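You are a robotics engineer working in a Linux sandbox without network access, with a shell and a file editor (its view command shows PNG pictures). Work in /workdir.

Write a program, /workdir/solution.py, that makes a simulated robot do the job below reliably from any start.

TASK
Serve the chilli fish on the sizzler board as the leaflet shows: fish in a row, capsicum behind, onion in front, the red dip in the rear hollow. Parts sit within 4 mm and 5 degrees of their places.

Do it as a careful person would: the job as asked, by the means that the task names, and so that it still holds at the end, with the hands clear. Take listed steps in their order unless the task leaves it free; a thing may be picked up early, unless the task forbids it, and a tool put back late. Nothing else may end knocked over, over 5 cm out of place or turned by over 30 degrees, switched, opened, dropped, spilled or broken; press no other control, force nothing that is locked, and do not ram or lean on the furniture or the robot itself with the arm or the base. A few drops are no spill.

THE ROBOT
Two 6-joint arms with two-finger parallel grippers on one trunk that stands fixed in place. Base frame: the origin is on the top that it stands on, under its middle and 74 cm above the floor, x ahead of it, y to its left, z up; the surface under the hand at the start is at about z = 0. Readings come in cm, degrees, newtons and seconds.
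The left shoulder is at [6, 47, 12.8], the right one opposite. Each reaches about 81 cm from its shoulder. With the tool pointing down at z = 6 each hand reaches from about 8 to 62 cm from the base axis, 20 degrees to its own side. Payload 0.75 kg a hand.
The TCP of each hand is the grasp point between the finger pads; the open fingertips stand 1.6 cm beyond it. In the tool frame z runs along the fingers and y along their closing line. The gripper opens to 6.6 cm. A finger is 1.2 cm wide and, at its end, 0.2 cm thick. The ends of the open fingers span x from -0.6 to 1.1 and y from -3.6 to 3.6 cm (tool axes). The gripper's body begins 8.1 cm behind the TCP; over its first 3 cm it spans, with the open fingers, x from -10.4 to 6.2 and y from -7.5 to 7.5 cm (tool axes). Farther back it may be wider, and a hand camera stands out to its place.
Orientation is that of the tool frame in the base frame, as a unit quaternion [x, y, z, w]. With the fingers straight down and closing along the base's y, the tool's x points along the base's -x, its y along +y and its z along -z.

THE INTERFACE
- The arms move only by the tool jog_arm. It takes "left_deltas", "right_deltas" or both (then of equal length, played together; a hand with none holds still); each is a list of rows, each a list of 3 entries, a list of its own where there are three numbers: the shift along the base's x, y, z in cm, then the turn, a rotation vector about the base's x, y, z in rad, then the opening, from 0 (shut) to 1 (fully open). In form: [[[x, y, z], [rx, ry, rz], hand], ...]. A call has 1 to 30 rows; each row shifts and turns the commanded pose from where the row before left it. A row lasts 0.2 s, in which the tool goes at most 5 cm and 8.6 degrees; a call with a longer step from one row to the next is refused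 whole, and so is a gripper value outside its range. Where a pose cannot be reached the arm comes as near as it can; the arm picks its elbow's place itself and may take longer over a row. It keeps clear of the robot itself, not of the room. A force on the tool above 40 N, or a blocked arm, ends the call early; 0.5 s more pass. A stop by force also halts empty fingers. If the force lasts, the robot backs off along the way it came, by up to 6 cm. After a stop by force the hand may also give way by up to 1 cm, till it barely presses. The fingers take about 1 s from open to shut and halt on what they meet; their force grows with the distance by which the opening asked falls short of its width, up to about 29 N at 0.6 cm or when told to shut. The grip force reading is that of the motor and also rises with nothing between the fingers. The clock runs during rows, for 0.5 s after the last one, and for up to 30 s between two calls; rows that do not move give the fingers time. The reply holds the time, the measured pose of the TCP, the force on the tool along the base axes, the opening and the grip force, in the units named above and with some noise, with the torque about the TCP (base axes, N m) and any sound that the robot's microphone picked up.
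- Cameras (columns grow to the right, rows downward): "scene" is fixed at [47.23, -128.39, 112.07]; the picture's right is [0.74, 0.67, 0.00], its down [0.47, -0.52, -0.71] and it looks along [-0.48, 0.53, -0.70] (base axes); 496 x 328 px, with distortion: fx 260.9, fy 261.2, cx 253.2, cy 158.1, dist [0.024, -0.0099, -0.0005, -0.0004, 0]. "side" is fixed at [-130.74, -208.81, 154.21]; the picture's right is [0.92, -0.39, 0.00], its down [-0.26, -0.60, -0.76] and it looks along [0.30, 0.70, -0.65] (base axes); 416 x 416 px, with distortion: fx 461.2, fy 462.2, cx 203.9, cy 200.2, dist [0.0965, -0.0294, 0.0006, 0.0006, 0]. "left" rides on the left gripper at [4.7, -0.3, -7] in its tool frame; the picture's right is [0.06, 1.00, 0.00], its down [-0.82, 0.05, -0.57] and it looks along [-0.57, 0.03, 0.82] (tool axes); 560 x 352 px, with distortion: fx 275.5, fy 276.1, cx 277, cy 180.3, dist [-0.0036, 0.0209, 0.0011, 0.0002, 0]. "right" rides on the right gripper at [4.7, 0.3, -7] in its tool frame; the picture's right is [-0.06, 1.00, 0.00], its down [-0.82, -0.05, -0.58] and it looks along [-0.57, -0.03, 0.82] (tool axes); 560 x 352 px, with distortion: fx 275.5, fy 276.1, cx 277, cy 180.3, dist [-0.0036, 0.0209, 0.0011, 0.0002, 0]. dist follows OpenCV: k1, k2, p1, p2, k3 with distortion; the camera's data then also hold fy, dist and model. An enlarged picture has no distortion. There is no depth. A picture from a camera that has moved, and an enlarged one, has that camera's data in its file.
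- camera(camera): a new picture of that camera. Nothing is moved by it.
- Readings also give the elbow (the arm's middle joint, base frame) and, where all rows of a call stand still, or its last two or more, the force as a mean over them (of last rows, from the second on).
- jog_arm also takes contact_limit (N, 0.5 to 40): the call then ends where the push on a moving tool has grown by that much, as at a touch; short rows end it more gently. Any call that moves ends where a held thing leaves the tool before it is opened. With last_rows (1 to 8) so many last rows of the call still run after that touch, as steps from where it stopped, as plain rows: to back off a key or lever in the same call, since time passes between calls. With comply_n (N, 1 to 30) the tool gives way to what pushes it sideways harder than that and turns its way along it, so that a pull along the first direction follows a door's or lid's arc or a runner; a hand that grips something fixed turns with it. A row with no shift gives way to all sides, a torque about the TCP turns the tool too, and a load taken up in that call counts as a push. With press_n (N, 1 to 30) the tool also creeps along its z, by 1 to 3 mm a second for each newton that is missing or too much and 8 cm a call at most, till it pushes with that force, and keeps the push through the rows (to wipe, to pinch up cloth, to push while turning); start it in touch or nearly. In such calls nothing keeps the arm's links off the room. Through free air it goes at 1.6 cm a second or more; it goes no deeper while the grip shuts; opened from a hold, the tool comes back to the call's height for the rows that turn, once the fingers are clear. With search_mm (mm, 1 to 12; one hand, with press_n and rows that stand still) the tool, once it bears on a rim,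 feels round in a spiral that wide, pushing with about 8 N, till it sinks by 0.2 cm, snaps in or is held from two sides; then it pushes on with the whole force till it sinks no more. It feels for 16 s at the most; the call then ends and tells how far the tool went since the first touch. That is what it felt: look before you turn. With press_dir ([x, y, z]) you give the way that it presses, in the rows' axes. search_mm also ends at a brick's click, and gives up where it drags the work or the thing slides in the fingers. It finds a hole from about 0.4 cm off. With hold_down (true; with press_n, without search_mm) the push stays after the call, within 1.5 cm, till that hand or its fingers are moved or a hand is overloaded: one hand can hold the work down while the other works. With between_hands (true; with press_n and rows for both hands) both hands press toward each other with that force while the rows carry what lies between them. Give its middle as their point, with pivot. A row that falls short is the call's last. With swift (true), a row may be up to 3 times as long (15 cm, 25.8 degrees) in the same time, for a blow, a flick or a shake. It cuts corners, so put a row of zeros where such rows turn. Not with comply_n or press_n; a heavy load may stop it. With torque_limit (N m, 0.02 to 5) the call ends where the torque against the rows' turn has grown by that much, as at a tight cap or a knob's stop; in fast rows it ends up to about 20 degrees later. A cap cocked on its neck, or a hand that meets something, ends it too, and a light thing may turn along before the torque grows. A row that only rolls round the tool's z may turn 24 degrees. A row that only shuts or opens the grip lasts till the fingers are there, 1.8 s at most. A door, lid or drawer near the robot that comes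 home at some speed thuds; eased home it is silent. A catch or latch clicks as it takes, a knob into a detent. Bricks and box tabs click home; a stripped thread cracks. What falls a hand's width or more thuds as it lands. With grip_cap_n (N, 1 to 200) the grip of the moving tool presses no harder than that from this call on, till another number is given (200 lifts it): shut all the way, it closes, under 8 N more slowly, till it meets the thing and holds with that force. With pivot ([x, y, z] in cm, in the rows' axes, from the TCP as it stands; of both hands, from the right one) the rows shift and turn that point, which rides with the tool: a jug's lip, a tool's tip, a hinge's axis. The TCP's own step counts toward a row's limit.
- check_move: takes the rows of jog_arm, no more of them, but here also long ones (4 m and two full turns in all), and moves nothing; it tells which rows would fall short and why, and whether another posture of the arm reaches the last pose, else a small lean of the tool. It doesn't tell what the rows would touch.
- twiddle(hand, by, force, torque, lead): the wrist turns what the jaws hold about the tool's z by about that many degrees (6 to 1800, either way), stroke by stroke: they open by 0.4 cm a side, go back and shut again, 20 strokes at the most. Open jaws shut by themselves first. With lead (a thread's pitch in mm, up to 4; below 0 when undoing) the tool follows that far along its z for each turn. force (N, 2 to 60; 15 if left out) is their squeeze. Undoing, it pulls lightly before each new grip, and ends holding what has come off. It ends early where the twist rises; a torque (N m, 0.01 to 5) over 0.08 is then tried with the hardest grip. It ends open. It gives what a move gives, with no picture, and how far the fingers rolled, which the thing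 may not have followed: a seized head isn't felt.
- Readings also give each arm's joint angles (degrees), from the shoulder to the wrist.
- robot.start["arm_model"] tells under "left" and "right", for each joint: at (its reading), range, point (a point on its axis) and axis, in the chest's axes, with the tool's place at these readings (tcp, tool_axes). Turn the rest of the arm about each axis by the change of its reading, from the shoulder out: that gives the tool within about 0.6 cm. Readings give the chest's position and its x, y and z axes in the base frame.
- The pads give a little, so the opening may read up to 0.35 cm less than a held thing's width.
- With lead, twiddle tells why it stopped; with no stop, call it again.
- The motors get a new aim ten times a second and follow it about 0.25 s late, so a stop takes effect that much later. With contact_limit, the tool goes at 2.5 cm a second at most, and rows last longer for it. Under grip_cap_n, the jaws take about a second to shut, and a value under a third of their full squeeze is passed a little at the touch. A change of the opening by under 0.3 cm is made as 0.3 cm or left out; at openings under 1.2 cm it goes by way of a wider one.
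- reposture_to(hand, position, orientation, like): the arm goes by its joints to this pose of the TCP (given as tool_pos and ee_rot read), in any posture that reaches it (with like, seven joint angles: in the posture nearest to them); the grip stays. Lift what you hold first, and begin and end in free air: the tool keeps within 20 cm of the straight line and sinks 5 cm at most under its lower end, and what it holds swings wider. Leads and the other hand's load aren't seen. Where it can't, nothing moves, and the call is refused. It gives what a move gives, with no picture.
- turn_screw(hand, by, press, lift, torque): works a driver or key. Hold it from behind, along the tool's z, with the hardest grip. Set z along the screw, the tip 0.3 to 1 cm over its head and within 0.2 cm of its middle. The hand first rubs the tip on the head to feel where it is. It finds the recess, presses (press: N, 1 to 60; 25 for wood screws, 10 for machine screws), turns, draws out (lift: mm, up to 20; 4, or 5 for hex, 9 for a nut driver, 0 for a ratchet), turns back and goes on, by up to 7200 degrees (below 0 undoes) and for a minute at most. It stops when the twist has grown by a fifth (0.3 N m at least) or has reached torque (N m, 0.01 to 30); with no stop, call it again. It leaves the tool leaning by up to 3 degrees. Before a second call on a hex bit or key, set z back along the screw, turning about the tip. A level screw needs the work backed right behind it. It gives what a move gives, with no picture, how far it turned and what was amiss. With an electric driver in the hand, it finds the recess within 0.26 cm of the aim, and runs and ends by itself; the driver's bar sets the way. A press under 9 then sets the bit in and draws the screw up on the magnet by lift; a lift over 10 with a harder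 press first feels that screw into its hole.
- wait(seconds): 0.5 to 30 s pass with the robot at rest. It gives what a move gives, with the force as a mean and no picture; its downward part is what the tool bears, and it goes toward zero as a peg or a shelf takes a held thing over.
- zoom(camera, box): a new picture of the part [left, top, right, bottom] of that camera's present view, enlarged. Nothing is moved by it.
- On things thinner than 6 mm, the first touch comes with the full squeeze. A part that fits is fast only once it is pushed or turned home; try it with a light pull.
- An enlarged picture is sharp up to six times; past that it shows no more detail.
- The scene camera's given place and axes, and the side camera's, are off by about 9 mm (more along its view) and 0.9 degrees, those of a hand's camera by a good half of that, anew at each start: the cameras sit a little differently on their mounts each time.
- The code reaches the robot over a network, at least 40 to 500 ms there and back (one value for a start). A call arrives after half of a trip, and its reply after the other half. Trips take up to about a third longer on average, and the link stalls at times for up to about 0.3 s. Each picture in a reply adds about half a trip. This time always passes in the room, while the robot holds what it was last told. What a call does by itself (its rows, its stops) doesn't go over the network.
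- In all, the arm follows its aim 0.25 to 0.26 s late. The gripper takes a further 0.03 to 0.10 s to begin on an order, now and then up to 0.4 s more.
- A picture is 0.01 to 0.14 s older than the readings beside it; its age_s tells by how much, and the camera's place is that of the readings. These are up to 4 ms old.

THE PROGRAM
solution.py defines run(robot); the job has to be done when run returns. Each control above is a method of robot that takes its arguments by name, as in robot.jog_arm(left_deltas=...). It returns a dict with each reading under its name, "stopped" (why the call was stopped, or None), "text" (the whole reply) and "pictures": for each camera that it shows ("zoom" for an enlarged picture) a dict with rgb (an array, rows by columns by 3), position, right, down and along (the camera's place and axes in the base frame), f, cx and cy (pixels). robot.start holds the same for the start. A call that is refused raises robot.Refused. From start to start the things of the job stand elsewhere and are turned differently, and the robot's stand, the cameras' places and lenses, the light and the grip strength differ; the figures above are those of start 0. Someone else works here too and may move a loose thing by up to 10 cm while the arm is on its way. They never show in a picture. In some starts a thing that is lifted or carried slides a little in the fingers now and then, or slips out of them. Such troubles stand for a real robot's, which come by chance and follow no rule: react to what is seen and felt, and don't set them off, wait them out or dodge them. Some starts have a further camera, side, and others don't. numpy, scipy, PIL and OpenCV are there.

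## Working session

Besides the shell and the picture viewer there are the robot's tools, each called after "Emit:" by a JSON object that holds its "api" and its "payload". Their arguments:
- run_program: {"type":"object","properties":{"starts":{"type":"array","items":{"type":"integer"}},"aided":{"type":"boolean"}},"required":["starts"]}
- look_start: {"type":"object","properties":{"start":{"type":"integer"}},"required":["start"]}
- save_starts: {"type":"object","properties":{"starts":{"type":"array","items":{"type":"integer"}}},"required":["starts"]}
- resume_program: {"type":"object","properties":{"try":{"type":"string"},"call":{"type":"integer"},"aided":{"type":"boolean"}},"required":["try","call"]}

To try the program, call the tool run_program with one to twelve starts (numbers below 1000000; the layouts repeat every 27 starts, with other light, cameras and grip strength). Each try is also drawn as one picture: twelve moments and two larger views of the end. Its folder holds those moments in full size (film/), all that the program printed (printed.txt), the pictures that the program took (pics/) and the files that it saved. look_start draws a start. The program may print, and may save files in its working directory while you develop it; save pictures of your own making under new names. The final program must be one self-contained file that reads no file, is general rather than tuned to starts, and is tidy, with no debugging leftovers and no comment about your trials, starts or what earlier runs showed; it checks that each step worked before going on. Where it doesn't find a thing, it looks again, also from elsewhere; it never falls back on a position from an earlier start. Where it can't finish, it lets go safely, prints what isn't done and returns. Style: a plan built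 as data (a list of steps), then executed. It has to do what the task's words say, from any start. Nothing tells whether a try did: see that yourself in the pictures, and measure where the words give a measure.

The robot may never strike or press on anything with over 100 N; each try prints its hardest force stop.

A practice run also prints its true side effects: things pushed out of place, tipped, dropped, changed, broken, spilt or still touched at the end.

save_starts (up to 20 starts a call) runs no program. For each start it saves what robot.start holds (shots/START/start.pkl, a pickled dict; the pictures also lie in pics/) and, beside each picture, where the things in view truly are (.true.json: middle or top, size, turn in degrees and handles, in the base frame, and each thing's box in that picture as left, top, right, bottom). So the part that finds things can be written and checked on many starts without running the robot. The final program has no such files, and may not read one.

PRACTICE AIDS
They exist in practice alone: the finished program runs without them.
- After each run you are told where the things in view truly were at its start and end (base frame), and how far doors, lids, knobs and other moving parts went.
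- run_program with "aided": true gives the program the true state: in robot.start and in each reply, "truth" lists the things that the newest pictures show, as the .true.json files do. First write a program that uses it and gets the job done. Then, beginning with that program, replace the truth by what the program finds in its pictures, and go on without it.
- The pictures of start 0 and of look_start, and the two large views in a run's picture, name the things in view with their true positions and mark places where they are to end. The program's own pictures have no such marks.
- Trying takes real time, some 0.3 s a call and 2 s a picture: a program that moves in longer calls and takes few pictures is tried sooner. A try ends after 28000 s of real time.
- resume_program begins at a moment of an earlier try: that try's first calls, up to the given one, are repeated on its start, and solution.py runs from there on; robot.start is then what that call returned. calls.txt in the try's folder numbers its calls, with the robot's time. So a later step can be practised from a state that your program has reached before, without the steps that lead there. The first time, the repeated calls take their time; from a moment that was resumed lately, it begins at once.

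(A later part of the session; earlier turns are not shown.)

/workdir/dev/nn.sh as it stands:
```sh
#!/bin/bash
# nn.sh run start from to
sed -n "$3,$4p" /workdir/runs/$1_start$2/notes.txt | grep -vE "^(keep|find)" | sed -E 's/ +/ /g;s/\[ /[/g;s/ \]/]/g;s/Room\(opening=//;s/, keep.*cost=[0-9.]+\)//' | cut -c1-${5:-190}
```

Emit:
{"api": "run_program", "payload": {"starts": [54,55,79,56,58,64,75,80,63,76,62,68], "aided": true}}

```text
start 54: the program ran to its end; ended at 1827 s after 1044 calls; force stops 0; side effects: none; picture: runs/023_start54/film.png
truly, at the start (base frame, cm): wooden sizzler board middle [36.5, 14.7, 1.0], turned -90.0 degrees; black sizzler dish middle [37.8, 53.8, 1.4], turned 4.0 degrees; glazed chilli fish piece middle [26.7, -15.5, 1.6], turned -8.0 degrees; glazed chilli fish piece middle [27.1, -21.9, 1.6], turned 17.0 degrees; glazed chilli fish piece middle [28.7, -31.3, 1.6], turned 150.0 degrees; glazed chilli fish piece middle [34.0, -15.4, 1.6], turned 12.0 degrees; glazed chilli fish piece middle [34.4, -21.9, 1.6], turned -3.0 degrees; capsicum chunk middle [41.9, -12.5, 1.3], turned 125.0 degrees; capsicum chunk middle [41.8, -24.9, 1.3], turned -178.0 degrees; red onion chunk middle [47.1, -14.3, 1.3], turned -73.0 degrees; red onion chunk middle [48.8, -22.2, 1.3], turned 69.0 degrees; glass of chilli dip middle [48.3, 42.9, 2.1], turned -86.0 degrees; glass of soy dip middle [39.3, 42.4, 2.1], turned -86.0 degrees; lime half middle [30.1, 41.8, 1.5], turned -86.0 degrees; black handled serving spoon middle [42.3, -29.8, 1.1], turned -178.0 degrees; white food tray middle [37.5, -22.2, 0.7], turned -88.0 degrees
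truly, at the end (base frame, cm): wooden sizzler board middle [36.4, 14.7, 1.0], turned -90.0 degrees; black sizzler dish middle [39.0, 19.1, 2.4], turned -91.0 degrees; glazed chilli fish piece middle [39.2, 27.3, 3.1], turned -1.0 degrees; glazed chilli fish piece middle [39.1, 19.3, 3.1], turned -1.0 degrees; glazed chilli fish piece middle [39.0, 11.0, 3.1], turned -1.0 degrees; glazed chilli fish piece middle [39.0, 23.4, 3.1], turned 0.0 degrees; glazed chilli fish piece middle [38.9, 14.9, 3.1], turned 1.0 degrees; capsicum chunk middle [43.1, 23.6, 2.8], turned -92.0 degrees; capsicum chunk middle [43.0, 14.8, 2.8], turned -91.0 degrees; red onion chunk middle [35.1, 23.5, 2.8], turned -91.0 degrees; red onion chunk middle [35.0, 14.7, 2.8], turned -91.0 degrees; glass of chilli dip middle [43.4, 0.9, 3.1], turned -134.0 degrees; glass of soy dip middle [36.4, 0.9, 3.1], turned 61.0 degrees; lime half middle [29.3, 1.0, 2.5], turned -85.0 degrees; black handled serving spoon middle [28.6, 19.5, 2.1], turned -90.0 degrees; yellow napkin middle [36.1, -46.0, 0.6], its own corners [[28.6, -45.8, 0.1], [18.4, -55.4, 0.2], [37.1, -39.8, 0.2], [55.5, -39.3, 0.9]], 54% lying open

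start 55: the program ran to its end; ended at 1156 s after 694 calls; force stops 0; side effects: none; picture: runs/023_start55/film.png
truly, at the start (base frame, cm): wooden sizzler board middle [33.7, 3.3, 1.0], turned -92.0 degrees; black sizzler dish middle [38.5, 41.8, 1.4], turned 0.0 degrees; glazed chilli fish piece middle [28.0, -24.4, 1.6], turned -10.0 degrees; glazed chilli fish piece middle [28.2, -30.8, 1.6], turned 15.0 degrees; glazed chilli fish piece middle [28.0, -37.4, 1.6], turned -20.0 degrees; glazed chilli fish piece middle [35.3, -24.6, 1.6], turned 10.0 degrees; glazed chilli fish piece middle [35.5, -31.1, 1.6], turned -5.0 degrees; capsicum chunk middle [43.3, -34.2, 1.3], turned 178.0 degrees; capsicum chunk middle [49.3, -33.6, 1.3], turned 43.0 degrees; red onion chunk middle [49.8, -22.0, 1.3], turned -57.0 degrees; red onion chunk middle [47.1, -28.7, 1.3], turned -179.0 degrees; glass of chilli dip middle [48.3, 30.3, 2.1], turned -90.0 degrees; glass of soy dip middle [39.3, 30.3, 2.1], turned -90.0 degrees; lime half middle [30.0, 30.3, 1.5], turned -90.0 degrees; black handled serving spoon middle [43.1, -39.4, 1.1], turned -180.0 degrees; white food tray middle [38.5, -31.6, 0.7], turned -90.0 degrees
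truly, at the end (base frame, cm): wooden sizzler board middle [33.8, 3.2, 1.0], turned -92.0 degrees; black sizzler dish middle [36.5, 7.6, 2.4], turned -92.0 degrees; glazed chilli fish piece middle [36.2, 3.5, 3.1], turned -3.0 degrees; glazed chilli fish piece middle [36.5, 7.6, 3.1], turned -2.0 degrees; glazed chilli fish piece middle [36.3, -0.5, 3.1], turned -2.0 degrees; glazed chilli fish piece middle [36.9, 15.9, 3.1], turned -2.0 degrees; glazed chilli fish piece middle [36.8, 11.9, 3.1], turned -3.0 degrees; capsicum chunk middle [40.9, 11.9, 2.8], turned -92.0 degrees; capsicum chunk middle [40.3, 2.9, 2.8], turned -93.0 degrees; red onion chunk middle [32.5, 12.3, 2.8], turned -93.0 degrees; red onion chunk middle [32.1, 3.2, 2.8], turned -93.0 degrees; glass of chilli dip middle [40.0, -10.9, 3.1], turned -127.0 degrees; glass of soy dip middle [33.3, -10.6, 3.1], turned -23.0 degrees; lime half middle [26.3, -10.2, 2.5], turned -3.0 degrees; black handled serving spoon middle [26.1, 8.1, 2.1], turned -92.0 degrees; grey serving tray middle [38.5, 38.2, 0.7], turned -90.0 degrees

start 79: the program ran to its end; ended at 1553 s after 907 calls; force stops 0; side effects: none; picture: runs/023_start79/film.png
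truly, at the start (base frame, cm): wooden sizzler board middle [35.7, 17.0, 1.0], turned -88.0 degrees; black sizzler dish middle [37.3, 54.8, 1.4], turned 0.0 degrees; glazed chilli fish piece middle [27.0, -8.3, 1.6], turned -10.0 degrees; glazed chilli fish piece middle [27.2, -14.7, 1.6], turned 15.0 degrees; glazed chilli fish piece middle [27.4, -24.0, 1.6], turned -64.0 degrees; glazed chilli fish piece middle [39.9, -9.3, 1.6], turned 93.0 degrees; glazed chilli fish piece middle [34.5, -15.0, 1.6], turned -5.0 degrees; capsicum chunk middle [46.8, -7.5, 1.3], turned 38.0 degrees; capsicum chunk middle [46.6, -28.6, 0.9], turned -173.0 degrees; red onion chunk middle [41.2, -16.3, 1.3], turned 51.0 degrees; red onion chunk middle [47.5, -14.5, 1.3], turned -100.0 degrees; glass of chilli dip middle [47.0, 43.3, 2.1], turned -90.0 degrees; glass of soy dip middle [38.0, 43.3, 2.1], turned -90.0 degrees; lime half middle [28.7, 43.4, 1.5], turned -90.0 degrees; black handled serving spoon middle [42.0, -23.3, 1.1], turned -180.0 degrees; white food tray middle [37.5, -15.5, 0.7], turned -90.0 degrees
truly, at the end (base frame, cm): wooden sizzler board middle [35.8, 16.9, 1.0], turned -89.0 degrees; black sizzler dish middle [38.4, 21.5, 2.4], turned -89.0 degrees; glazed chilli fish piece middle [38.0, 29.7, 3.1], turned 0.0 degrees; glazed chilli fish piece middle [38.2, 25.6, 3.1], turned -1.0 degrees; glazed chilli fish piece middle [38.4, 13.4, 3.1], turned 1.0 degrees; glazed chilli fish piece middle [38.1, 21.6, 3.1], turned 1.0 degrees; glazed chilli fish piece middle [38.4, 17.4, 3.1], turned 2.0 degrees; capsicum chunk middle [42.7, 17.1, 2.8], turned -87.0 degrees; red onion chunk middle [34.3, 16.8, 2.8], turned -89.0 degrees; red onion chunk middle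 [34.1, 25.7, 2.8], turned -90.0 degrees; glass of chilli dip middle [42.9, 3.2, 3.1], turned 96.0 degrees; glass of soy dip middle [35.8, 3.0, 3.1], turned 66.0 degrees; lime half middle [29.0, 3.0, 2.5], turned -131.0 degrees; black handled serving spoon middle [27.9, 21.4, 2.1], turned -88.0 degrees; yellow napkin middle [36.1, -41.0, 0.6], its own corners [[28.7, -40.8, 0.1], [18.4, -50.4, 0.2], [37.1, -34.7, 0.2], [55.5, -34.3, 0.9]], 54% lying open; grey serving tray middle [37.2, 51.2, 0.7], turned -90.0 degrees

start 56: the program ran to its end; ended at 1792 s after 906 calls; force stops 0; side effects: none; picture: runs/023_start56/film.png
truly, at the start (base frame, cm): wooden sizzler board middle [35.6, 7.4, 1.0], turned -93.0 degrees; black sizzler dish middle [39.2, 48.6, 1.4], turned -3.0 degrees; glazed chilli fish piece middle [27.9, -22.9, 1.6], turned -8.0 degrees; glazed chilli fish piece middle [28.3, -29.3, 1.6], turned 17.0 degrees; glazed chilli fish piece middle [28.3, -35.9, 1.6], turned -18.0 degrees; glazed chilli fish piece middle [35.2, -22.9, 1.6], turned 12.0 degrees; glazed chilli fish piece middle [35.6, -29.4, 1.6], turned -3.0 degrees; capsicum chunk middle [41.9, -22.2, 1.3], turned -73.0 degrees; capsicum chunk middle [42.1, -28.7, 1.3], turned -98.0 degrees; red onion chunk middle [47.2, -25.6, 1.3], turned -106.0 degrees; red onion chunk middle [49.2, -30.6, 1.3], turned 2.0 degrees; glass of chilli dip middle [48.3, 36.6, 2.1], turned -93.0 degrees; glass of soy dip middle [39.3, 37.1, 2.1], turned -93.0 degrees; lime half middle [30.1, 37.6, 1.5], turned -93.0 degrees; black handled serving spoon middle [43.3, -37.5, 1.1], turned -178.0 degrees; white food tray middle [38.6, -29.8, 0.7], turned -88.0 degrees
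truly, at the end (base frame, cm): wooden sizzler board middle [35.6, 7.4, 1.0], turned -93.0 degrees; black sizzler dish middle [38.5, 11.7, 2.4], turned -93.0 degrees; glazed chilli fish piece middle [38.5, 15.8, 3.1], turned -3.0 degrees; glazed chilli fish piece middle [38.2, 7.5, 3.1], turned -5.0 degrees; glazed chilli fish piece middle [38.1, 3.6, 3.1], turned -5.0 degrees; glazed chilli fish piece middle [38.9, 19.9, 3.1], turned -3.0 degrees; glazed chilli fish piece middle [38.4, 11.6, 3.1], turned -4.0 degrees; capsicum chunk middle [42.2, 7.0, 2.8], turned -95.0 degrees; red onion chunk middle [34.0, 7.4, 2.8], turned -94.0 degrees; glass of chilli dip middle [41.4, -6.9, 3.1], turned 22.0 degrees; glass of soy dip middle [34.4, -6.3, 3.1], turned 44.0 degrees; lime half middle [27.5, -6.2, 2.5], turned 57.0 degrees; black handled serving spoon middle [28.1, 12.5, 2.1], turned -95.0 degrees; grey serving tray middle [39.0, 45.0, 0.7], turned -93.0 degrees; yellow napkin middle [36.1, -51.0, 0.6], its own corners [[28.6, -50.8, 0.1], [18.4, -60.4, 0.2], [37.1, -44.8, 0.2], [55.5, -44.3, 0.9]], 54% lying open; white food tray middle [38.6, -29.8, 0.7], turned -88.0 degrees

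start 58: the program ran to its end; ended at 1642 s after 915 calls; force stops 0; side effects: none; picture: runs/023_start58/film.png
truly, at the start (base frame, cm): wooden sizzler board middle [36.3, 2.2, 1.0], turned -87.0 degrees; black sizzler dish middle [36.7, 42.6, 1.4], turned -2.0 degrees; glazed chilli fish piece middle [40.9, -29.2, 1.6], turned -176.0 degrees; glazed chilli fish piece middle [27.8, -32.3, 1.6], turned 18.0 degrees; glazed chilli fish piece middle [29.2, -41.8, 1.6], turned 1.0 degrees; glazed chilli fish piece middle [34.3, -22.6, 1.6], turned -167.0 degrees; glazed chilli fish piece middle [26.8, -23.9, 1.6], turned 86.0 degrees; capsicum chunk middle [41.7, -23.4, 1.3], turned -171.0 degrees; capsicum chunk middle [41.9, -34.4, 1.3], turned 75.0 degrees; red onion chunk middle [47.7, -24.6, 1.3], turned -72.0 degrees; red onion chunk middle [47.0, -29.8, 1.3], turned 174.0 degrees; glass of chilli dip middle [46.0, 30.8, 2.1], turned -92.0 degrees; glass of soy dip middle [37.0, 31.1, 2.1], turned -92.0 degrees; lime half middle [27.7, 31.5, 1.5], turned -92.0 degrees; black handled serving spoon middle [43.0, -40.1, 1.1], turned -177.0 degrees; sizzler leaflet middle [63.8, 3.4, 13.3], turned -90.0 degrees
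truly, at the end (base frame, cm): wooden sizzler board middle [36.3, 2.2, 1.0], turned -87.0 degrees; black sizzler dish middle [38.9, 6.8, 2.5], turned -87.0 degrees; glazed chilli fish piece middle [38.8, 6.7, 3.2], turned 2.0 degrees; glazed chilli fish piece middle [39.1, 2.7, 3.2], turned 2.0 degrees; glazed chilli fish piece middle [39.3, -1.1, 3.2], turned 2.0 degrees; glazed chilli fish piece middle [38.4, 14.9, 3.2], turned 2.0 degrees; glazed chilli fish piece middle [38.7, 10.8, 3.2], turned 3.0 degrees; capsicum chunk middle [42.5, 11.5, 2.8], turned -87.0 degrees; capsicum chunk middle [43.0, 2.6, 2.8], turned -87.0 degrees; red onion chunk middle [34.6, 11.0, 2.8], turned -87.0 degrees; red onion chunk middle [34.9, 2.1, 2.8], turned -87.0 degrees; glass of chilli dip middle [43.8, -11.3, 3.1], turned 87.0 degrees; glass of soy dip middle [37.0, -11.6, 3.1], turned 32.0 degrees; lime half middle [30.1, -12.2, 2.5], turned 49.0 degrees; black handled serving spoon middle [28.3, 6.3, 2.1], turned -87.0 degrees; grey serving tray middle [36.5, 39.0, 0.7], turned -92.0 degrees

start 64: the program ran to its end; ended at 2334 s after 1071 calls; force stops 0; side effects: none; picture: runs/023_start64/film.png
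truly, at the start (base frame, cm): wooden sizzler board middle [34.1, 13.7, 1.0], turned -85.0 degrees; black sizzler dish middle [38.6, 52.3, 1.4], turned 0.0 degrees; glazed chilli fish piece middle [26.5, -12.7, 1.6], turned -11.0 degrees; glazed chilli fish piece middle [26.6, -19.1, 1.6], turned 14.0 degrees; glazed chilli fish piece middle [26.2, -25.7, 1.6], turned -21.0 degrees; glazed chilli fish piece middle [33.8, -13.0, 1.6], turned 9.0 degrees; glazed chilli fish piece middle [33.8, -21.7, 1.6], turned -97.0 degrees; capsicum chunk middle [40.5, -12.7, 1.3], turned -76.0 degrees; capsicum chunk middle [40.6, -21.9, 1.3], turned -125.0 degrees; red onion chunk middle [47.0, -12.8, 1.3], turned -76.0 degrees; red onion chunk middle [47.3, -21.2, 1.3], turned -126.0 degrees; glass of chilli dip middle [48.3, 40.8, 2.1], turned -90.0 degrees; glass of soy dip middle [39.3, 40.8, 2.1], turned -90.0 degrees; lime half middle [30.0, 40.9, 1.5], turned -90.0 degrees; black handled serving spoon middle [41.2, -28.0, 1.1], turned 179.0 degrees; white food tray middle [36.8, -20.1, 0.7], turned -91.0 degrees
truly, at the end (base frame, cm): wooden sizzler board middle [34.6, 13.7, 1.0], turned -86.0 degrees; black sizzler dish middle [37.0, 18.5, 2.4], turned -85.0 degrees; glazed chilli fish piece middle [36.3, 26.5, 3.1], turned 3.0 degrees; glazed chilli fish piece middle [36.8, 18.4, 3.1], turned 4.0 degrees; glazed chilli fish piece middle [37.5, 10.4, 3.1], turned 2.0 degrees; glazed chilli fish piece middle [36.5, 22.5, 3.1], turned 3.0 degrees; glazed chilli fish piece middle [37.2, 14.3, 3.1], turned 3.0 degrees; capsicum chunk middle [40.7, 23.3, 2.8], turned -86.0 degrees; capsicum chunk middle [41.2, 14.2, 2.8], turned -87.0 degrees; red onion chunk middle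 [32.6, 22.5, 2.8], turned -86.0 degrees; red onion chunk middle [33.1, 13.5, 2.8], turned -85.0 degrees; glass of chilli dip middle [42.6, 0.4, 3.1], turned -71.0 degrees; glass of soy dip middle [35.4, -0.2, 3.1], turned -71.0 degrees; lime half middle [28.6, -0.8, 2.5], turned 63.0 degrees; black handled serving spoon middle [26.6, 18.1, 2.1], turned -86.0 degrees; yellow napkin middle [36.1, -46.0, 0.6], its own corners [[28.6, -45.8, 0.1], [18.4, -55.4, 0.2], [37.1, -39.8, 0.2], [55.5, -39.3, 0.9]], 54% lying open

start 75: the program ran to its end; ended at 1663 s after 938 calls; force stops 0; side effects: none; picture: runs/023_start75/film.png
truly, at the start (base frame, cm): wooden sizzler board middle [38.3, 3.0, 1.0], turned -88.0 degrees; black sizzler dish middle [36.5, 42.4, 1.4], turned -1.0 degrees; glazed chilli fish piece middle [27.0, -23.3, 1.6], turned -10.0 degrees; glazed chilli fish piece middle [32.5, -30.2, 1.6], turned -37.0 degrees; glazed chilli fish piece middle [34.3, -23.5, 1.6], turned 10.0 degrees; glazed chilli fish piece middle [48.7, -30.4, 1.6], turned 52.0 degrees; capsicum chunk middle [42.5, -25.4, 1.3], turned -39.0 degrees; capsicum chunk middle [39.7, -31.7, 1.3], turned 97.0 degrees; red onion chunk middle [49.7, -21.2, 1.3], turned 153.0 degrees; red onion chunk middle [43.3, -44.1, 0.9], turned -135.0 degrees; glass of chilli dip middle [46.2, 30.8, 2.1], turned -91.0 degrees; glass of soy dip middle [37.2, 30.9, 2.1], turned -91.0 degrees; lime half middle [27.9, 31.0, 1.5], turned -91.0 degrees; black handled serving spoon middle [42.0, -38.3, 1.1], turned -180.0 degrees; white food tray middle [37.5, -30.5, 0.7], turned -90.0 degrees; sizzler leaflet middle [64.1, 9.1, 13.3], turned -92.0 degrees
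truly, at the end (base frame, cm): wooden sizzler board middle [38.3, 3.6, 1.0], turned -89.0 degrees; black sizzler dish middle [41.0, 8.3, 2.5], turned -88.0 degrees; glazed chilli fish piece middle [40.8, 12.3, 3.2], turned 0.0 degrees; glazed chilli fish piece middle [41.1, 4.1, 3.2], turned 1.0 degrees; glazed chilli fish piece middle [41.1, 0.2, 3.2], turned 1.0 degrees; glazed chilli fish piece middle [40.8, 16.5, 3.2], turned 0.0 degrees; glazed chilli fish piece middle [41.0, 8.2, 3.2], turned 0.0 degrees; capsicum chunk middle [44.8, 12.8, 2.8], turned -89.0 degrees; capsicum chunk middle [45.2, 3.9, 2.8], turned -88.0 degrees; red onion chunk middle [36.9, 12.6, 2.8], turned -89.0 degrees; red onion chunk middle [36.9, 3.7, 2.8], turned -88.0 degrees; glass of chilli dip middle [45.5, -10.0, 3.1], turned 89.0 degrees; glass of soy dip middle [38.5, -10.0, 3.1], turned 46.0 degrees; lime half middle [31.5, -10.3, 2.5], turned 77.0 degrees; black handled serving spoon middle [30.4, 8.1, 2.1], turned -89.0 degrees; grey serving tray middle [36.5, 38.8, 0.7], turned -91.0 degrees

start 80: the program ran to its end; ended at 1981 s after 962 calls; force stops 0; side effects: none; picture: runs/023_start80/film.png
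truly, at the start (base frame, cm): wooden sizzler board middle [36.2, 13.8, 1.0], turned -88.0 degrees; black sizzler dish middle [37.6, 52.1, 1.4], turned -4.0 degrees; glazed chilli fish piece middle [27.1, -16.9, 1.6], turned -4.0 degrees; glazed chilli fish piece middle [28.0, -23.3, 1.6], turned 21.0 degrees; glazed chilli fish piece middle [29.4, -31.2, 1.6], turned -97.0 degrees; glazed chilli fish piece middle [33.6, -14.9, 1.6], turned -106.0 degrees; glazed chilli fish piece middle [35.3, -22.8, 1.6], turned 1.0 degrees; capsicum chunk middle [41.0, -15.1, 1.3], turned -69.0 degrees; capsicum chunk middle [41.7, -21.6, 1.3], turned -94.0 degrees; red onion chunk middle [47.4, -14.4, 1.3], turned -69.0 degrees; red onion chunk middle [48.1, -20.9, 1.3], turned -94.0 degrees; glass of chilli dip middle [46.5, 39.9, 2.1], turned -94.0 degrees; glass of soy dip middle [37.5, 40.5, 2.1], turned -94.0 degrees; lime half middle [28.3, 41.3, 1.5], turned -94.0 degrees; black handled serving spoon middle [44.6, -33.4, 1.3], turned 161.0 degrees; white food tray middle [38.3, -23.0, 0.7], turned -84.0 degrees
truly, at the end (base frame, cm): wooden sizzler board middle [36.2, 13.8, 1.0], turned -88.0 degrees; black sizzler dish middle [38.7, 18.3, 2.4], turned -88.0 degrees; glazed chilli fish piece middle [38.4, 26.6, 3.1], turned 1.0 degrees; glazed chilli fish piece middle [38.8, 14.5, 3.1], turned 1.0 degrees; glazed chilli fish piece middle [39.0, 10.3, 3.1], turned 1.0 degrees; glazed chilli fish piece middle [38.8, 18.4, 3.1], turned 2.0 degrees; glazed chilli fish piece middle [38.6, 22.6, 3.1], turned 2.0 degrees; capsicum chunk middle [42.7, 23.0, 2.8], turned -90.0 degrees; capsicum chunk middle [43.0, 14.1, 2.8], turned -89.0 degrees; red onion chunk middle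 [34.6, 22.8, 2.8], turned -88.0 degrees; red onion chunk middle [34.7, 13.9, 2.8], turned -89.0 degrees; glass of chilli dip middle [43.7, 0.2, 3.1], turned -141.0 degrees; glass of soy dip middle [36.6, 0.0, 3.1], turned -13.0 degrees; lime half middle [29.6, -0.3, 2.5], turned -161.0 degrees; black handled serving spoon middle [28.2, 18.4, 2.1], turned -87.0 degrees; yellow napkin middle [36.1, -46.0, 0.6], its own corners [[28.7, -45.8, 0.1], [18.4, -55.4, 0.2], [37.1, -39.7, 0.2], [55.5, -39.3, 0.9]], 54% lying open

start 63: the program ran to its end; ended at 2650 s after 1438 calls; force stops 0; side effects: none; picture: runs/023_start63/film.png
truly, at the start (base frame, cm): wooden sizzler board middle [35.2, 3.7, 1.0], turned -84.0 degrees; black sizzler dish middle [38.6, 45.0, 1.4], turned -11.0 degrees; glazed chilli fish piece middle [38.8, -37.2, 1.6], turned 37.0 degrees; glazed chilli fish piece middle [27.2, -29.7, 1.6], turned 15.0 degrees; glazed chilli fish piece middle [27.8, -21.0, 1.6], turned 15.0 degrees; glazed chilli fish piece middle [34.3, -23.5, 1.6], turned 10.0 degrees; glazed chilli fish piece middle [34.5, -30.0, 1.6], turned -5.0 degrees; capsicum chunk middle [42.3, -21.2, 1.3], turned 125.0 degrees; capsicum chunk middle [30.8, -36.4, 1.3], turned -91.0 degrees; red onion chunk middle [42.4, -29.9, 1.3], turned 134.0 degrees; red onion chunk middle [47.5, -29.5, 1.3], turned -100.0 degrees; glass of chilli dip middle [46.0, 31.8, 2.1], turned -101.0 degrees; glass of soy dip middle [37.2, 33.6, 2.1], turned -101.0 degrees; lime half middle [28.1, 35.3, 1.5], turned -101.0 degrees; black handled serving spoon middle [47.7, -43.6, 0.7], turned 179.0 degrees; sizzler leaflet middle [62.2, 4.0, 13.3], turned -90.0 degrees
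truly, at the end (base frame, cm): wooden sizzler board middle [35.2, 3.6, 1.0], turned -85.0 degrees; black sizzler dish middle [37.5, 8.4, 2.4], turned -85.0 degrees; glazed chilli fish piece middle [37.9, 4.5, 3.1], turned 4.0 degrees; glazed chilli fish piece middle [37.5, 8.3, 3.1], turned 4.0 degrees; glazed chilli fish piece middle [38.2, 0.2, 3.1], turned 5.0 degrees; glazed chilli fish piece middle [36.7, 16.5, 3.1], turned 5.0 degrees; glazed chilli fish piece middle [37.2, 12.3, 3.1], turned 6.0 degrees; capsicum chunk middle [41.0, 13.1, 2.8], turned -85.0 degrees; capsicum chunk middle [42.0, 4.3, 2.8], turned -86.0 degrees; red onion chunk middle [33.0, 12.4, 2.8], turned -85.0 degrees; red onion chunk middle [33.9, 3.5, 2.8], turned -85.0 degrees; glass of chilli dip middle [43.6, -5.3, 3.7], turned -63.0 degrees; glass of soy dip middle [36.4, -10.3, 3.1], turned 17.0 degrees; lime half middle [29.5, -11.0, 2.5], turned 0.0 degrees; black handled serving spoon middle [27.0, 7.4, 2.1], turned -85.0 degrees; grey serving tray middle [37.5, 37.8, 0.7], turned -109.0 degrees
Not done: chilli dip on the board at (13.8, 6.8): no chilli dip is to be seen

start 76: the program ran to its end; ended at 1668 s after 995 calls; force stops 0; side effects: none; picture: runs/023_start76/film.png
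truly, at the start (base frame, cm): wooden sizzler board middle [34.3, 8.1, 1.0], turned -92.0 degrees; black sizzler dish middle [37.5, 45.1, 1.4], turned 0.0 degrees; glazed chilli fish piece middle [26.5, -21.8, 1.6], turned -11.0 degrees; glazed chilli fish piece middle [26.5, -28.2, 1.6], turned 14.0 degrees; glazed chilli fish piece middle [27.3, -36.3, 1.6], turned -37.0 degrees; glazed chilli fish piece middle [33.8, -22.2, 1.6], turned 9.0 degrees; glazed chilli fish piece middle [33.8, -28.7, 1.6], turned -6.0 degrees; capsicum chunk middle [40.5, -21.8, 1.3], turned -76.0 degrees; capsicum chunk middle [41.5, -30.0, 1.3], turned 140.0 degrees; red onion chunk middle [47.0, -22.0, 1.3], turned -76.0 degrees; red onion chunk middle [46.8, -28.5, 1.3], turned -101.0 degrees; glass of chilli dip middle [47.3, 33.6, 2.1], turned -90.0 degrees; glass of soy dip middle [38.3, 33.6, 2.1], turned -90.0 degrees; lime half middle [29.0, 33.6, 1.5], turned -90.0 degrees; black handled serving spoon middle [41.2, -37.1, 1.1], turned 179.0 degrees; white food tray middle [36.8, -29.3, 0.7], turned -91.0 degrees
truly, at the end (base frame, cm): wooden sizzler board middle [34.6, 7.9, 1.0], turned -93.0 degrees; black sizzler dish middle [37.2, 12.3, 2.4], turned -93.0 degrees; glazed chilli fish piece middle [37.4, 16.4, 3.1], turned -2.0 degrees; glazed chilli fish piece middle [37.0, 8.1, 3.1], turned -3.0 degrees; glazed chilli fish piece middle [37.0, 4.2, 3.1], turned -3.0 degrees; glazed chilli fish piece middle [37.6, 20.4, 3.1], turned -3.0 degrees; glazed chilli fish piece middle [37.4, 12.3, 3.1], turned -3.0 degrees; capsicum chunk middle [41.6, 16.7, 2.8], turned -93.0 degrees; capsicum chunk middle [41.0, 7.7, 2.8], turned -95.0 degrees; red onion chunk middle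 [33.3, 16.9, 2.8], turned -93.0 degrees; red onion chunk middle [33.0, 8.0, 2.8], turned -93.0 degrees; glass of chilli dip middle [40.8, -6.4, 3.1], turned 29.0 degrees; glass of soy dip middle [33.5, -5.8, 3.1], turned 75.0 degrees; lime half middle [26.7, -5.5, 2.5], turned 80.0 degrees; black handled serving spoon middle [27.2, 12.9, 2.1], turned -93.0 degrees; grey serving tray middle [37.5, 41.5, 0.7], turned -90.0 degrees

start 62: the program ran to its end; ended at 1973 s after 1190 calls; force stops 0; side effects: none; picture: runs/023_start62/film.png
truly, at the start (base frame, cm): wooden sizzler board middle [30.1, -2.9, 1.0], turned -92.0 degrees; black sizzler dish middle [33.6, 38.7, 1.4], turned -10.0 degrees; glazed chilli fish piece middle [22.0, -28.3, 1.6], turned -10.0 degrees; glazed chilli fish piece middle [22.2, -34.7, 1.6], turned 15.0 degrees; glazed chilli fish piece middle [22.0, -41.3, 1.6], turned -20.0 degrees; glazed chilli fish piece middle [29.3, -28.5, 1.6], turned 10.0 degrees; glazed chilli fish piece middle [29.5, -35.0, 1.6], turned -5.0 degrees; capsicum chunk middle [42.9, -35.5, 1.3], turned 78.0 degrees; capsicum chunk middle [33.5, -49.2, 0.9], turned -109.0 degrees; red onion chunk middle [35.3, -25.4, 1.3], turned -151.0 degrees; red onion chunk middle [36.9, -35.2, 1.3], turned 178.0 degrees; glass of chilli dip middle [41.2, 25.6, 2.1], turned -100.0 degrees; glass of soy dip middle [32.4, 27.2, 2.1], turned -100.0 degrees; lime half middle [23.2, 28.9, 1.5], turned -100.0 degrees; black handled serving spoon middle [37.0, -43.3, 1.1], turned -180.0 degrees; white food tray middle [32.5, -35.5, 0.7], turned -90.0 degrees
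truly, at the end (base frame, cm): wooden sizzler board middle [30.1, -2.9, 1.0], turned -92.0 degrees; black sizzler dish middle [32.9, 1.7, 2.4], turned -91.0 degrees; glazed chilli fish piece middle [32.8, 1.5, 3.1], turned -3.0 degrees; glazed chilli fish piece middle [32.8, -2.6, 3.1], turned -2.0 degrees; glazed chilli fish piece middle [32.7, -6.5, 3.1], turned -3.0 degrees; glazed chilli fish piece middle [33.1, 9.7, 3.1], turned -3.0 degrees; glazed chilli fish piece middle [32.9, 5.5, 3.1], turned -2.0 degrees; capsicum chunk middle [36.7, -2.9, 2.8], turned -90.0 degrees; capsicum chunk middle [37.2, 6.0, 2.8], turned -92.0 degrees; red onion chunk middle [28.7, -2.9, 2.8], turned -92.0 degrees; red onion chunk middle [28.9, 6.3, 2.8], turned -93.0 degrees; glass of chilli dip middle [36.6, -17.0, 3.1], turned 92.0 degrees; glass of soy dip middle [29.4, -16.7, 3.1], turned 128.0 degrees; lime half middle [22.6, -16.3, 2.5], turned -14.0 degrees; black handled serving spoon middle [22.5, 2.3, 2.1], turned -92.0 degrees; white food tray middle [32.5, -35.5, 0.7], turned -90.0 degrees

start 68: the program ran to its end; ended at 1670 s after 947 calls; force stops 0; side effects: none; picture: runs/023_start68/film.png
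truly, at the start (base frame, cm): wooden sizzler board middle [35.5, 8.8, 1.0], turned -88.0 degrees; black sizzler dish middle [37.5, 45.1, 1.4], turned 0.0 degrees; glazed chilli fish piece middle [27.2, -20.4, 1.6], turned -7.0 degrees; glazed chilli fish piece middle [27.7, -26.8, 1.6], turned 18.0 degrees; glazed chilli fish piece middle [27.8, -33.4, 1.6], turned -17.0 degrees; glazed chilli fish piece middle [34.5, -20.3, 1.6], turned 13.0 degrees; glazed chilli fish piece middle [35.0, -26.8, 1.6], turned -2.0 degrees; capsicum chunk middle [40.9, -20.6, 1.3], turned -85.0 degrees; capsicum chunk middle [41.5, -26.0, 1.3], turned -97.0 degrees; red onion chunk middle [49.7, -19.7, 1.3], turned -113.0 degrees; red onion chunk middle [48.0, -25.6, 1.3], turned -97.0 degrees; glass of chilli dip middle [47.3, 33.6, 2.1], turned -90.0 degrees; glass of soy dip middle [38.3, 33.6, 2.1], turned -90.0 degrees; lime half middle [29.0, 33.6, 1.5], turned -90.0 degrees; black handled serving spoon middle [42.9, -34.7, 1.1], turned -177.0 degrees; white food tray middle [38.1, -27.1, 0.7], turned -87.0 degrees
truly, at the end (base frame, cm): wooden sizzler board middle [35.5, 8.8, 1.0], turned -88.0 degrees; black sizzler dish middle [37.9, 13.5, 2.4], turned -89.0 degrees; glazed chilli fish piece middle [37.9, 17.5, 3.1], turned 1.0 degrees; glazed chilli fish piece middle [38.1, 9.3, 3.1], turned 1.0 degrees; glazed chilli fish piece middle [38.2, 5.3, 3.1], turned 0.0 degrees; glazed chilli fish piece middle [37.6, 21.5, 3.1], turned 1.0 degrees; glazed chilli fish piece middle [37.8, 13.4, 3.1], turned 0.0 degrees; capsicum chunk middle [42.0, 18.1, 2.8], turned -88.0 degrees; capsicum chunk middle [42.1, 9.1, 2.8], turned -89.0 degrees; red onion chunk middle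 [34.0, 8.8, 2.8], turned -88.0 degrees; red onion chunk middle [33.7, 17.7, 2.8], turned -88.0 degrees; glass of chilli dip middle [42.6, -5.0, 3.1], turned 33.0 degrees; glass of soy dip middle [35.6, -5.0, 3.1], turned 0.0 degrees; lime half middle [28.7, -5.4, 2.5], turned 66.0 degrees; black handled serving spoon middle [27.6, 13.4, 2.1], turned -89.0 degrees; grey serving tray middle [37.5, 41.5, 0.7], turned -90.0 degrees
```

```bash
cd /workdir; grep -nE "TROUBLE|FINAL|CRASH|examine|UNSERVE|IN THE WAY|SPOIL" runs/023_*/notes.txt | sed 's/runs.023_start//;s/.notes.txt//' | cut -c1-420
```

```text
54:211:TROUBLE fish the fish is not where it was
54:702:SPOIL fish (2.6, 0, 0, 0)
54:725:SPOIL fish (0, 1.4, 0, 0)
54:757:IN THE WAY fish
54:918:FINAL di(0.1 0.0 0.0|-1|0) fi(-0.0 0.1 0.0|0|0) fi(-0.2 -0.1 0.0|1|0) fi(-0.2 0.1 0.0|0|0) fi(0.1 -0.0 0.0|2|0) fi(-0.1 0.1 0.0|0|0) ca(-0.1 -0.1 0.0|-1|0) ca(-0.3 -0.0 0.0|0|0) on(0.2 0.1 0.0|0|0) on(-0.0 0.2 0.0|0|0) so(-0.0 0.2 0.0|0|0) ch(-0.0 0.2 0.0|0|0) sp(0.0 0.0 0.0|0|0) li(-0.1 -0.1 0.0|0|0) t=1826 spent 28 cpu 122
55:590:FINAL di(0.0 -0.1 0.0|0|0) fi(-0.1 0.1 0.0|0|0) fi(-0.2 0.1 0.0|-1|0) fi(0.0 -0.0 0.0|0|0) fi(0.0 -0.2 0.0|-1|0) fi(-0.1 0.1 0.0|0|0) ca(0.0 0.1 0.0|0|0) ca(0.1 -0.1 0.0|-1|0) on(-0.1 -0.1 0.0|-1|0) on(0.1 -0.1 0.0|-1|0) so(0.0 0.2 0.0|0|0) ch(0.1 -0.1 0.0|0|0) sp(0.2 -0.1 0.0|0|0) li(-0.1 -0.0 0.0|0|0) t=1155 spent 19 cpu 79
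56:753:FINAL di(0.1 0.1 0.0|0|0) fi(-0.0 -0.0 0.0|0|0) fi(0.0 -0.2 0.0|0|0) fi(0.1 -0.1 0.0|-1|0) fi(0.1 -0.1 0.0|-2|0) fi(-0.1 0.0 0.0|-2|0) ca(0.1 -0.1 0.0|0|0) ca(-0.0 -0.2 0.0|-2|0) on(0.1 -0.0 0.0|-2|0) on(0.0 -0.2 0.0|-1|0) so(-0.1 -0.3 0.0|0|0) ch(0.2 -0.3 0.0|0|0) sp(0.1 0.0 0.0|-2|0) li(0.2 -0.4 -0.1|0|4) t=1791 spent 25 cpu 93
58:271:   examine fish best 0.87 tilt 1 upright 0.87 [ 28.23 -29.45   0.56] TRUE-est [ 0.33 -0.17 -0.19] yaw 0.1 tilt 0 pic 324
58:332:   examine fish best 0.87 tilt 1 upright 0.87 [ 29.02 -39.05   0.44] TRUE-est [ 0.29  0.03 -0.06] yaw 0.5 tilt 0 pic 400
58:702:TROUBLE spoon the spoon is not where it was
58:839:FINAL di(0.0 0.2 0.0|0|0) fi(0.1 -0.1 0.0|-1|1) fi(0.1 0.0 0.0|0|1) fi(0.1 -0.1 0.0|-1|1) fi(0.0 -0.0 0.0|-1|1) fi(-0.3 -0.0 0.0|-1|1) ca(-0.0 -0.3 0.1|0|0) ca(-0.1 -0.2 0.1|0|0) on(0.1 0.0 0.0|0|0) on(-0.0 -0.1 0.0|0|0) so(0.0 0.2 0.0|0|0) ch(0.1 -0.0 0.0|0|0) sp(0.3 0.0 0.0|0|0) li(0.3 0.1 0.0|0|0) t=1642 spent 24 cpu 92
62:162:TROUBLE fish the fish is not where it was
62:375:TROUBLE capsicum the fingers did not close on the capsicum as they should
62:688:SPOIL fish (2.6, 0, 0, 0)
62:711:SPOIL fish (0, 1.4, 0, 0)
62:743:IN THE WAY fish
62:848:TROUBLE fish the right arm was stopped (stopped in row 1 (right hand): the held thing left the tool; the commanded pose is now the measured one)
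62:978:FINAL di(-0.2 0.0 0.0|1|0) fi(0.2 0.1 0.0|-2|0) fi(0.3 -0.1 0.0|-1|0) fi(0.2 -0.1 0.0|-2|0) fi(0.2 -0.0 0.0|-1|0) fi(0.0 -0.1 0.0|-2|0) ca(0.1 0.1 0.0|-1|0) ca(0.0 -0.2 0.0|1|0) on(-0.0 0.0 0.0|-2|0) on(0.2 -0.0 0.0|-1|0) so(0.0 -0.0 0.0|0|0) ch(0.1 0.2 0.0|0|0) sp(-0.1 0.0 0.0|0|0) li(-0.1 -0.0 0.0|0|0) t=1972 spent 39 cpu 136
63:287:TROUBLE fish the fish is not where it was
63:450:UNSERVE fish 0.85 1.55
63:604:TROUBLE chilli dip no chilli dip is to be seen
63:629:TROUBLE chilli dip no chilli dip is to be seen
63:657:TROUBLE chilli dip no chilli dip is to be seen
63:683:TROUBLE chilli dip no chilli dip is to be seen
63:711:TROUBLE chilli dip no chilli dip is to be seen
63:738:TROUBLE chilli dip no chilli dip is to be seen
63:765:TROUBLE chilli dip no chilli dip is to be seen
63:792:TROUBLE chilli dip no chilli dip is to be seen
63:818:TROUBLE chilli dip no chilli dip is to be seen
63:846:TROUBLE chilli dip no chilli dip is to be seen
63:884:TROUBLE spoon the fingers do not get down beside the spoon
63:1015:FINAL di(-0.1 0.1 0.0|0|0) fi(0.1 -0.1 0.0|0|0) fi(0.2 0.0 0.0|1|0) fi(0.1 -0.0 0.0|-1|0) fi(-0.2 0.1 0.0|-1|0) fi(0.0 -0.0 0.0|0|0) ca(0.1 -0.2 0.0|0|0) ca(-0.0 0.0 0.0|-1|0) on(0.1 -0.0 0.0|0|0) on(0.1 0.1 0.0|0|0) so(0.2 0.2 0.0|0|0) chfar sp(0.3 -0.0 0.0|0|0) li(0.2 0.0 0.0|0|0) t=2650 spent 59 cpu 217
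64:185:TROUBLE fish the fish is not where it was
64:214:TROUBLE fish the fish is not where it was
64:243:TROUBLE fish the fish is not where it was
64:272:TROUBLE fish the fish is not where it was
64:298:TROUBLE fish the fish is not where it was
64:706:   examine soy dip best 0.62 tilt 2 upright 0.62 [38.76 40.92  0.66] TRUE-est [ 0.12 -0.14 -0.26] yaw -61.6 tilt 0 pic 884
64:898:FINAL di(-0.1 0.1 0.0|1|0) fi(0.2 -0.0 0.0|-2|0) fi(0.1 -0.1 0.0|-2|0) fi(0.1 -0.2 0.0|-1|0) fi(0.1 -0.2 0.0|-2|0) fi(-0.1 -0.2 0.0|-3|0) ca(0.0 0.0 0.0|-1|0) ca(0.1 -0.3 0.0|-2|0) on(0.1 0.1 0.0|-1|0) on(0.1 -0.2 0.0|0|0) so(0.1 0.0 0.0|0|0) ch(0.0 0.3 0.0|0|0) sp(-0.1 0.1 0.0|0|0) li(0.2 0.0 0.0|0|0) t=2333 spent 44 cpu 139
68:801:FINAL di(-0.1 -0.0 0.0|-1|0) fi(0.2 -0.2 0.0|0|0) fi(0.1 0.1 0.0|0|0) fi(0.1 -0.1 0.0|-1|0) fi(0.1 0.1 0.0|0|0) fi(0.0 0.2 0.0|-1|0) ca(-0.0 0.1 0.0|1|0) ca(-0.0 0.0 0.0|0|0) on(0.2 -0.0 0.0|1|0) on(0.1 0.1 0.0|1|0) so(-0.0 -0.2 0.0|0|0) ch(0.2 -0.2 0.0|0|0) sp(-0.1 0.1 0.0|-1|0) li(0.2 -0.3 -0.1|0|3) t=1669 spent 27 cpu 95
75:256:TROUBLE fish the right arm was stopped (stopped in row 3 (right hand): the held thing left the tool; the commanded pose is now the measured one)
75:514:TROUBLE soy dip the soy dip is not where it was
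75:757:FINAL di(-0.2 0.2 0.0|1|0) fi(-0.0 0.1 0.0|-2|1) fi(0.1 -0.1 0.0|-2|1) fi(0.1 -0.0 0.0|-2|1) fi(0.1 -0.0 0.0|-1|1) fi(-0.1 -0.2 0.0|-1|1) ca(0.1 -0.1 0.1|-1|0) ca(0.0 -0.1 0.1|0|0) on(0.1 0.2 0.0|-1|0) on(-0.0 -0.2 0.0|0|0) so(-0.2 0.2 0.0|0|0) ch(-0.1 0.2 0.0|0|0) sp(0.2 -0.0 0.0|0|0) li(-0.0 -0.0 0.0|0|0) t=1663 spent 31 cpu 100
76:518:TROUBLE soy dip the soy dip is not where it was
76:654:SPOIL fish (2.6, 0, 0, 0)
76:677:SPOIL fish (0, 1.4, 0, 0)
76:709:IN THE WAY fish
76:864:FINAL di(-0.0 -0.2 0.0|0|0) fi(0.1 -0.0 0.0|0|0) fi(-0.0 -0.0 0.0|1|0) fi(-0.0 0.2 0.0|0|0) fi(0.1 0.0 0.0|0|0) fi(-0.1 0.2 0.0|0|0) ca(-0.1 0.1 0.0|0|0) ca(-0.1 -0.1 0.0|-2|0) on(0.1 -0.0 0.0|0|0) on(0.0 0.1 0.0|0|0) so(-0.1 -0.2 0.0|0|0) ch(0.2 0.1 0.0|0|0) sp(0.2 0.1 0.0|0|0) li(-0.0 -0.2 0.0|0|0) t=1667 spent 27 cpu 115
79:51:TROUBLE dish the left arm was stopped (stopped in row 3 (left hand): the held thing left the tool; the commanded pose is now the measured one)
79:637:TROUBLE spoon the left arm was stopped (stopped in row 7 (left hand): the held thing left the tool; the commanded pose is now the measured one)
79:757:FINAL di(-0.1 0.1 0.0|0|0) fi(-0.0 -0.3 0.0|-1|0) fi(-0.0 -0.1 0.0|-2|0) fi(-0.1 -0.3 0.0|0|0) fi(-0.0 -0.1 0.0|1|0) fi(-0.1 -0.1 0.0|0|0) ca(-0.0 -0.0 0.0|0|0) ca(-0.0 0.1 0.0|2|0) on(0.2 -0.1 0.0|-1|0) on(0.1 -0.1 0.0|0|0) so(0.1 -0.0 0.0|0|0) ch(0.0 0.1 0.0|0|0) sp(0.2 -0.0 0.0|1|0) li(-0.0 -0.0 0.0|0|0) t=1552 spent 31 cpu 95
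80:643:SPOIL fish (2.6, 0, 0, 0)
80:666:SPOIL fish (0, 1.4, 0, 0)
80:698:IN THE WAY fish
80:864:FINAL di(0.1 0.1 0.0|0|0) fi(-0.1 -0.0 0.0|-1|0) fi(-0.2 0.1 0.0|0|0) fi(-0.1 0.1 0.0|0|0) fi(-0.3 -0.0 0.0|-1|0) fi(-0.2 0.0 0.0|-1|0) ca(-0.1 0.1 0.0|-2|0) ca(-0.2 0.1 0.0|-1|0) on(-0.1 0.2 0.0|0|0) on(-0.2 -0.1 0.0|-1|0) so(0.0 0.1 0.0|0|0) ch(0.1 0.2 0.0|0|0) sp(-0.1 -0.0 0.0|1|0) li(0.1 -0.1 0.0|0|0) t=1981 spent 24 cpu 115
```

```bash
cd /workdir && dev/nn.sh 023 63 555 660 220
```

```text
 align dish 0.96 27 0.05 [0.05 -0.01 0.05 0.05 -0.01 -0.26]
 home onion 0.97 38 0.02 [34.16 3.52 1.86] -84.8 TRUE-est [0.03 0.03 0.09] yaw -0.3 tilt 0 pic 691
 align dish 0.25 6 0.09 [-0.01 -0.02 0.01 0.02 0. 0.05]
 home onion 0.98 38 0.03 [34.16 3.55 1.9] -84.8 TRUE-est [0.03 0. 0.05] yaw -0.3 tilt 0 pic 695
 align dish 0.20 4 0.10 [0.04 0.02 -0.01 0. -0. -0.]
 home onion 0.95 35 0.03 [34.21 3.57 1.89] -85.1 TRUE-est [-0.02 -0.02 0.06] yaw 0.0 tilt 2 pic 697
 at 0.27 [-0.06 0.02 0.06 0. 0. 0.] [1. 0.3 1.7]
 shut 3.66 3.65 5.10
 feel 0.95 28 0.05 [0.03 -0.03 0.01 0.19 0.2 0.7] tilt 0.4 gap 3.66 TRUE-est [0.01 0. 0.02] yaw -0.0 tilt 0 pic 701
 feel 0.97 28 0.05 [0.04 -0.03 0.01 0.1 -0.21 1.02] tilt 0.4 gap 3.66 TRUE-est [0.05 0.02 0.06] yaw -0.4 tilt 0 pic 704
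 put [-0.02 0.12 -3.54 0.19 -0.09 -0.36] 0.01
 feel 0.94 29 0.05 [0.03 -0.03 0. 0.11 -0.02 1.09] tilt 0.5 gap 3.66 TRUE-est [0.03 0.09 0.07] yaw -0.3 tilt 0 pic 706
 put [-0.01 0.08 -3.5 -0.06 0.13 -0.21] 0.00
 feel 0.95 28 0.05 [0.03 -0.03 0.01 0.14 -0.15 0.76] tilt 0.5 gap 3.66 TRUE-est [-0.03 0.04 0.02] yaw 0.5 tilt 0 pic 708
 put [0.03 0.05 -0.83 -0.15 0.05 0.48] 0.01
 set [0.01 -0.07 -0.05 -0.32 -0.2 0.06] [-1.7 2.8 -0.7] drop 0.25
 align dish 0.92 26 0.05 [0.06 -0.03 -0.04 -0.06 0. -0.13]
 measure onion 0.97 38 0.02 [33.93 3.41 1.91] -84.6 TRUE-est [0.07 0.04 0.04] yaw -0.4 tilt 0 pic 716
CHECK onion 2 0.09 0.5 t=1304 (0.1 0.1 0.0|0|0)
 align tray 0.99 46 0.19 [0.04 -0.13 -0.02 -0.1 -0.17 -0.38]
 measure soy dip 0.98 51 0.01 [36.07 29.11 0.41] 28.2 TRUE-est [-0.15 -0.16 -0.01] yaw -123.3 tilt 0 pic 718
CHECK soy dip 0 39.33 113.3 t=1308 far
LEG left [0. 0. 3.3] 5.60 tip 2.50 lean 29 cost 7.9 [36.07 29.11] -> [36.28 -10.22 1.4] 139 tilt 0
 home soy dip 0.94 51 0.02 [35.85 29.18 0.39] 28.2 TRUE-est [0.08 -0.23 0.01] yaw -123.3 tilt 0 pic 721
 home soy dip 0.94 51 0.01 [36.11 29.19 0.47] 28.2 TRUE-est [-0.19 -0.24 -0.07] yaw -123.3 tilt 0 pic 724
 home soy dip 0.95 51 0.01 [36.08 29.11 0.46] 28.2 TRUE-est [-0.16 -0.16 -0.06] yaw -123.3 tilt 0 pic 726
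 at 0.7 [0.03 -0.05 0.06 0. 0. 0.] [0.4 -0.4 1.9]
 shut 5.38 5.60 8.50
 feel 0.99 49 0.05 [-0.02 0.05 0.05 0.19 -0.03 -0.] tilt 0.5 gap 5.36 TRUE-est [-0.17 -0.14 -0.07] yaw -123.3 tilt 0 pic 730
 feel 0.81 50 0.05 [-0.05 -0.01 0.03 -0.03 -0.02 -0.] tilt 0.4 gap 5.36 TRUE-est [0.17 0.09 -0.14] yaw -122.7 tilt 1 pic 733
 align dish 0.00 0 0.30 [0. 0. 0. 0. 0. 0.]
 align board 0.86 28 0.07 [-0.05 -0.13 0.09 -0.08 -0.12 -0.23]
 put [0. -0.24 -1.13 -0.39 0.14 -0.84] 0.00
 feel 0.83 50 0.05 [-0.05 -0.01 0.01 -0.19 0.04 -0.] tilt 0.5 gap 5.36 TRUE-est [0.18 -0.08 0.01] yaw -123.0 tilt 1 pic 735
 align dish 0.00 0 0.30 [0. 0. 0. 0. 0. 0.]
 align board 0.80 24 0.08 [0.08 0.04 0.09 0.1 -0.08 -0.16]
 put [0.13 0.05 -1.02 0.04 -0.5 -0.] 0.00
 feel 0.93 50 0.05 [-0.05 -0.01 0. -0.14 0.07 0.] tilt 0.4 gap 5.36 TRUE-est [0.21 -0.01 0.03] yaw -122.9 tilt 1 pic 737
 align dish 0.00 0 0.30 [0. 0. 0. 0. 0. 0.]
 align board 0.82 23 0.08 [-0.03 -0.04 0.01 -0.11 -0.05 -0.01]
 put [-0.06 0.04 -0.65 0.08 -0.11 0.15] 0.00
 set [-0.03 -0.08 0.04 -0.01 0.39 0.03] [-0.2 0. 0.8] drop 0.00
 align dish 0.41 9 0.14 [-0.13 0.34 0.05 0.2 -0.07 0.31]
 align board 0.96 53 0.14 [0.05 -0.05 0.02 0.05 0.06 0.23]
 measure soy dip 0.96 51 0.01 [36.21 -10.28 1.46] 139.9 TRUE-est [0.27 -0.07 -0.06] yaw -123.0 tilt 0 pic 747
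 align dish 0.46 10 0.12 [-0.07 0.4 0.07 0.23 0.02 0.05]
 align board 0.98 57 0.13 [-0.05 0.03 0.01 0.4 -0.07 0.03]
 measure soy dip 0.98 51 0.01 [36.46 -10.26 1.42] 139.9 TRUE-est [0.01 -0.1 -0.02] yaw -123.0 tilt 0 pic 750
CHECK soy dip 1 0.08 -135.0 t=1377 (0.2 0.2 0.0|0|0)
TROUBLE chilli dip no chilli dip is to be seen
SURVEY, missing ['chilli dip']
TROUBLE chilli dip no chilli dip is to be seen
SURVEY, missing ['chilli dip']
TROUBLE chilli dip no chilli dip is to be seen
```

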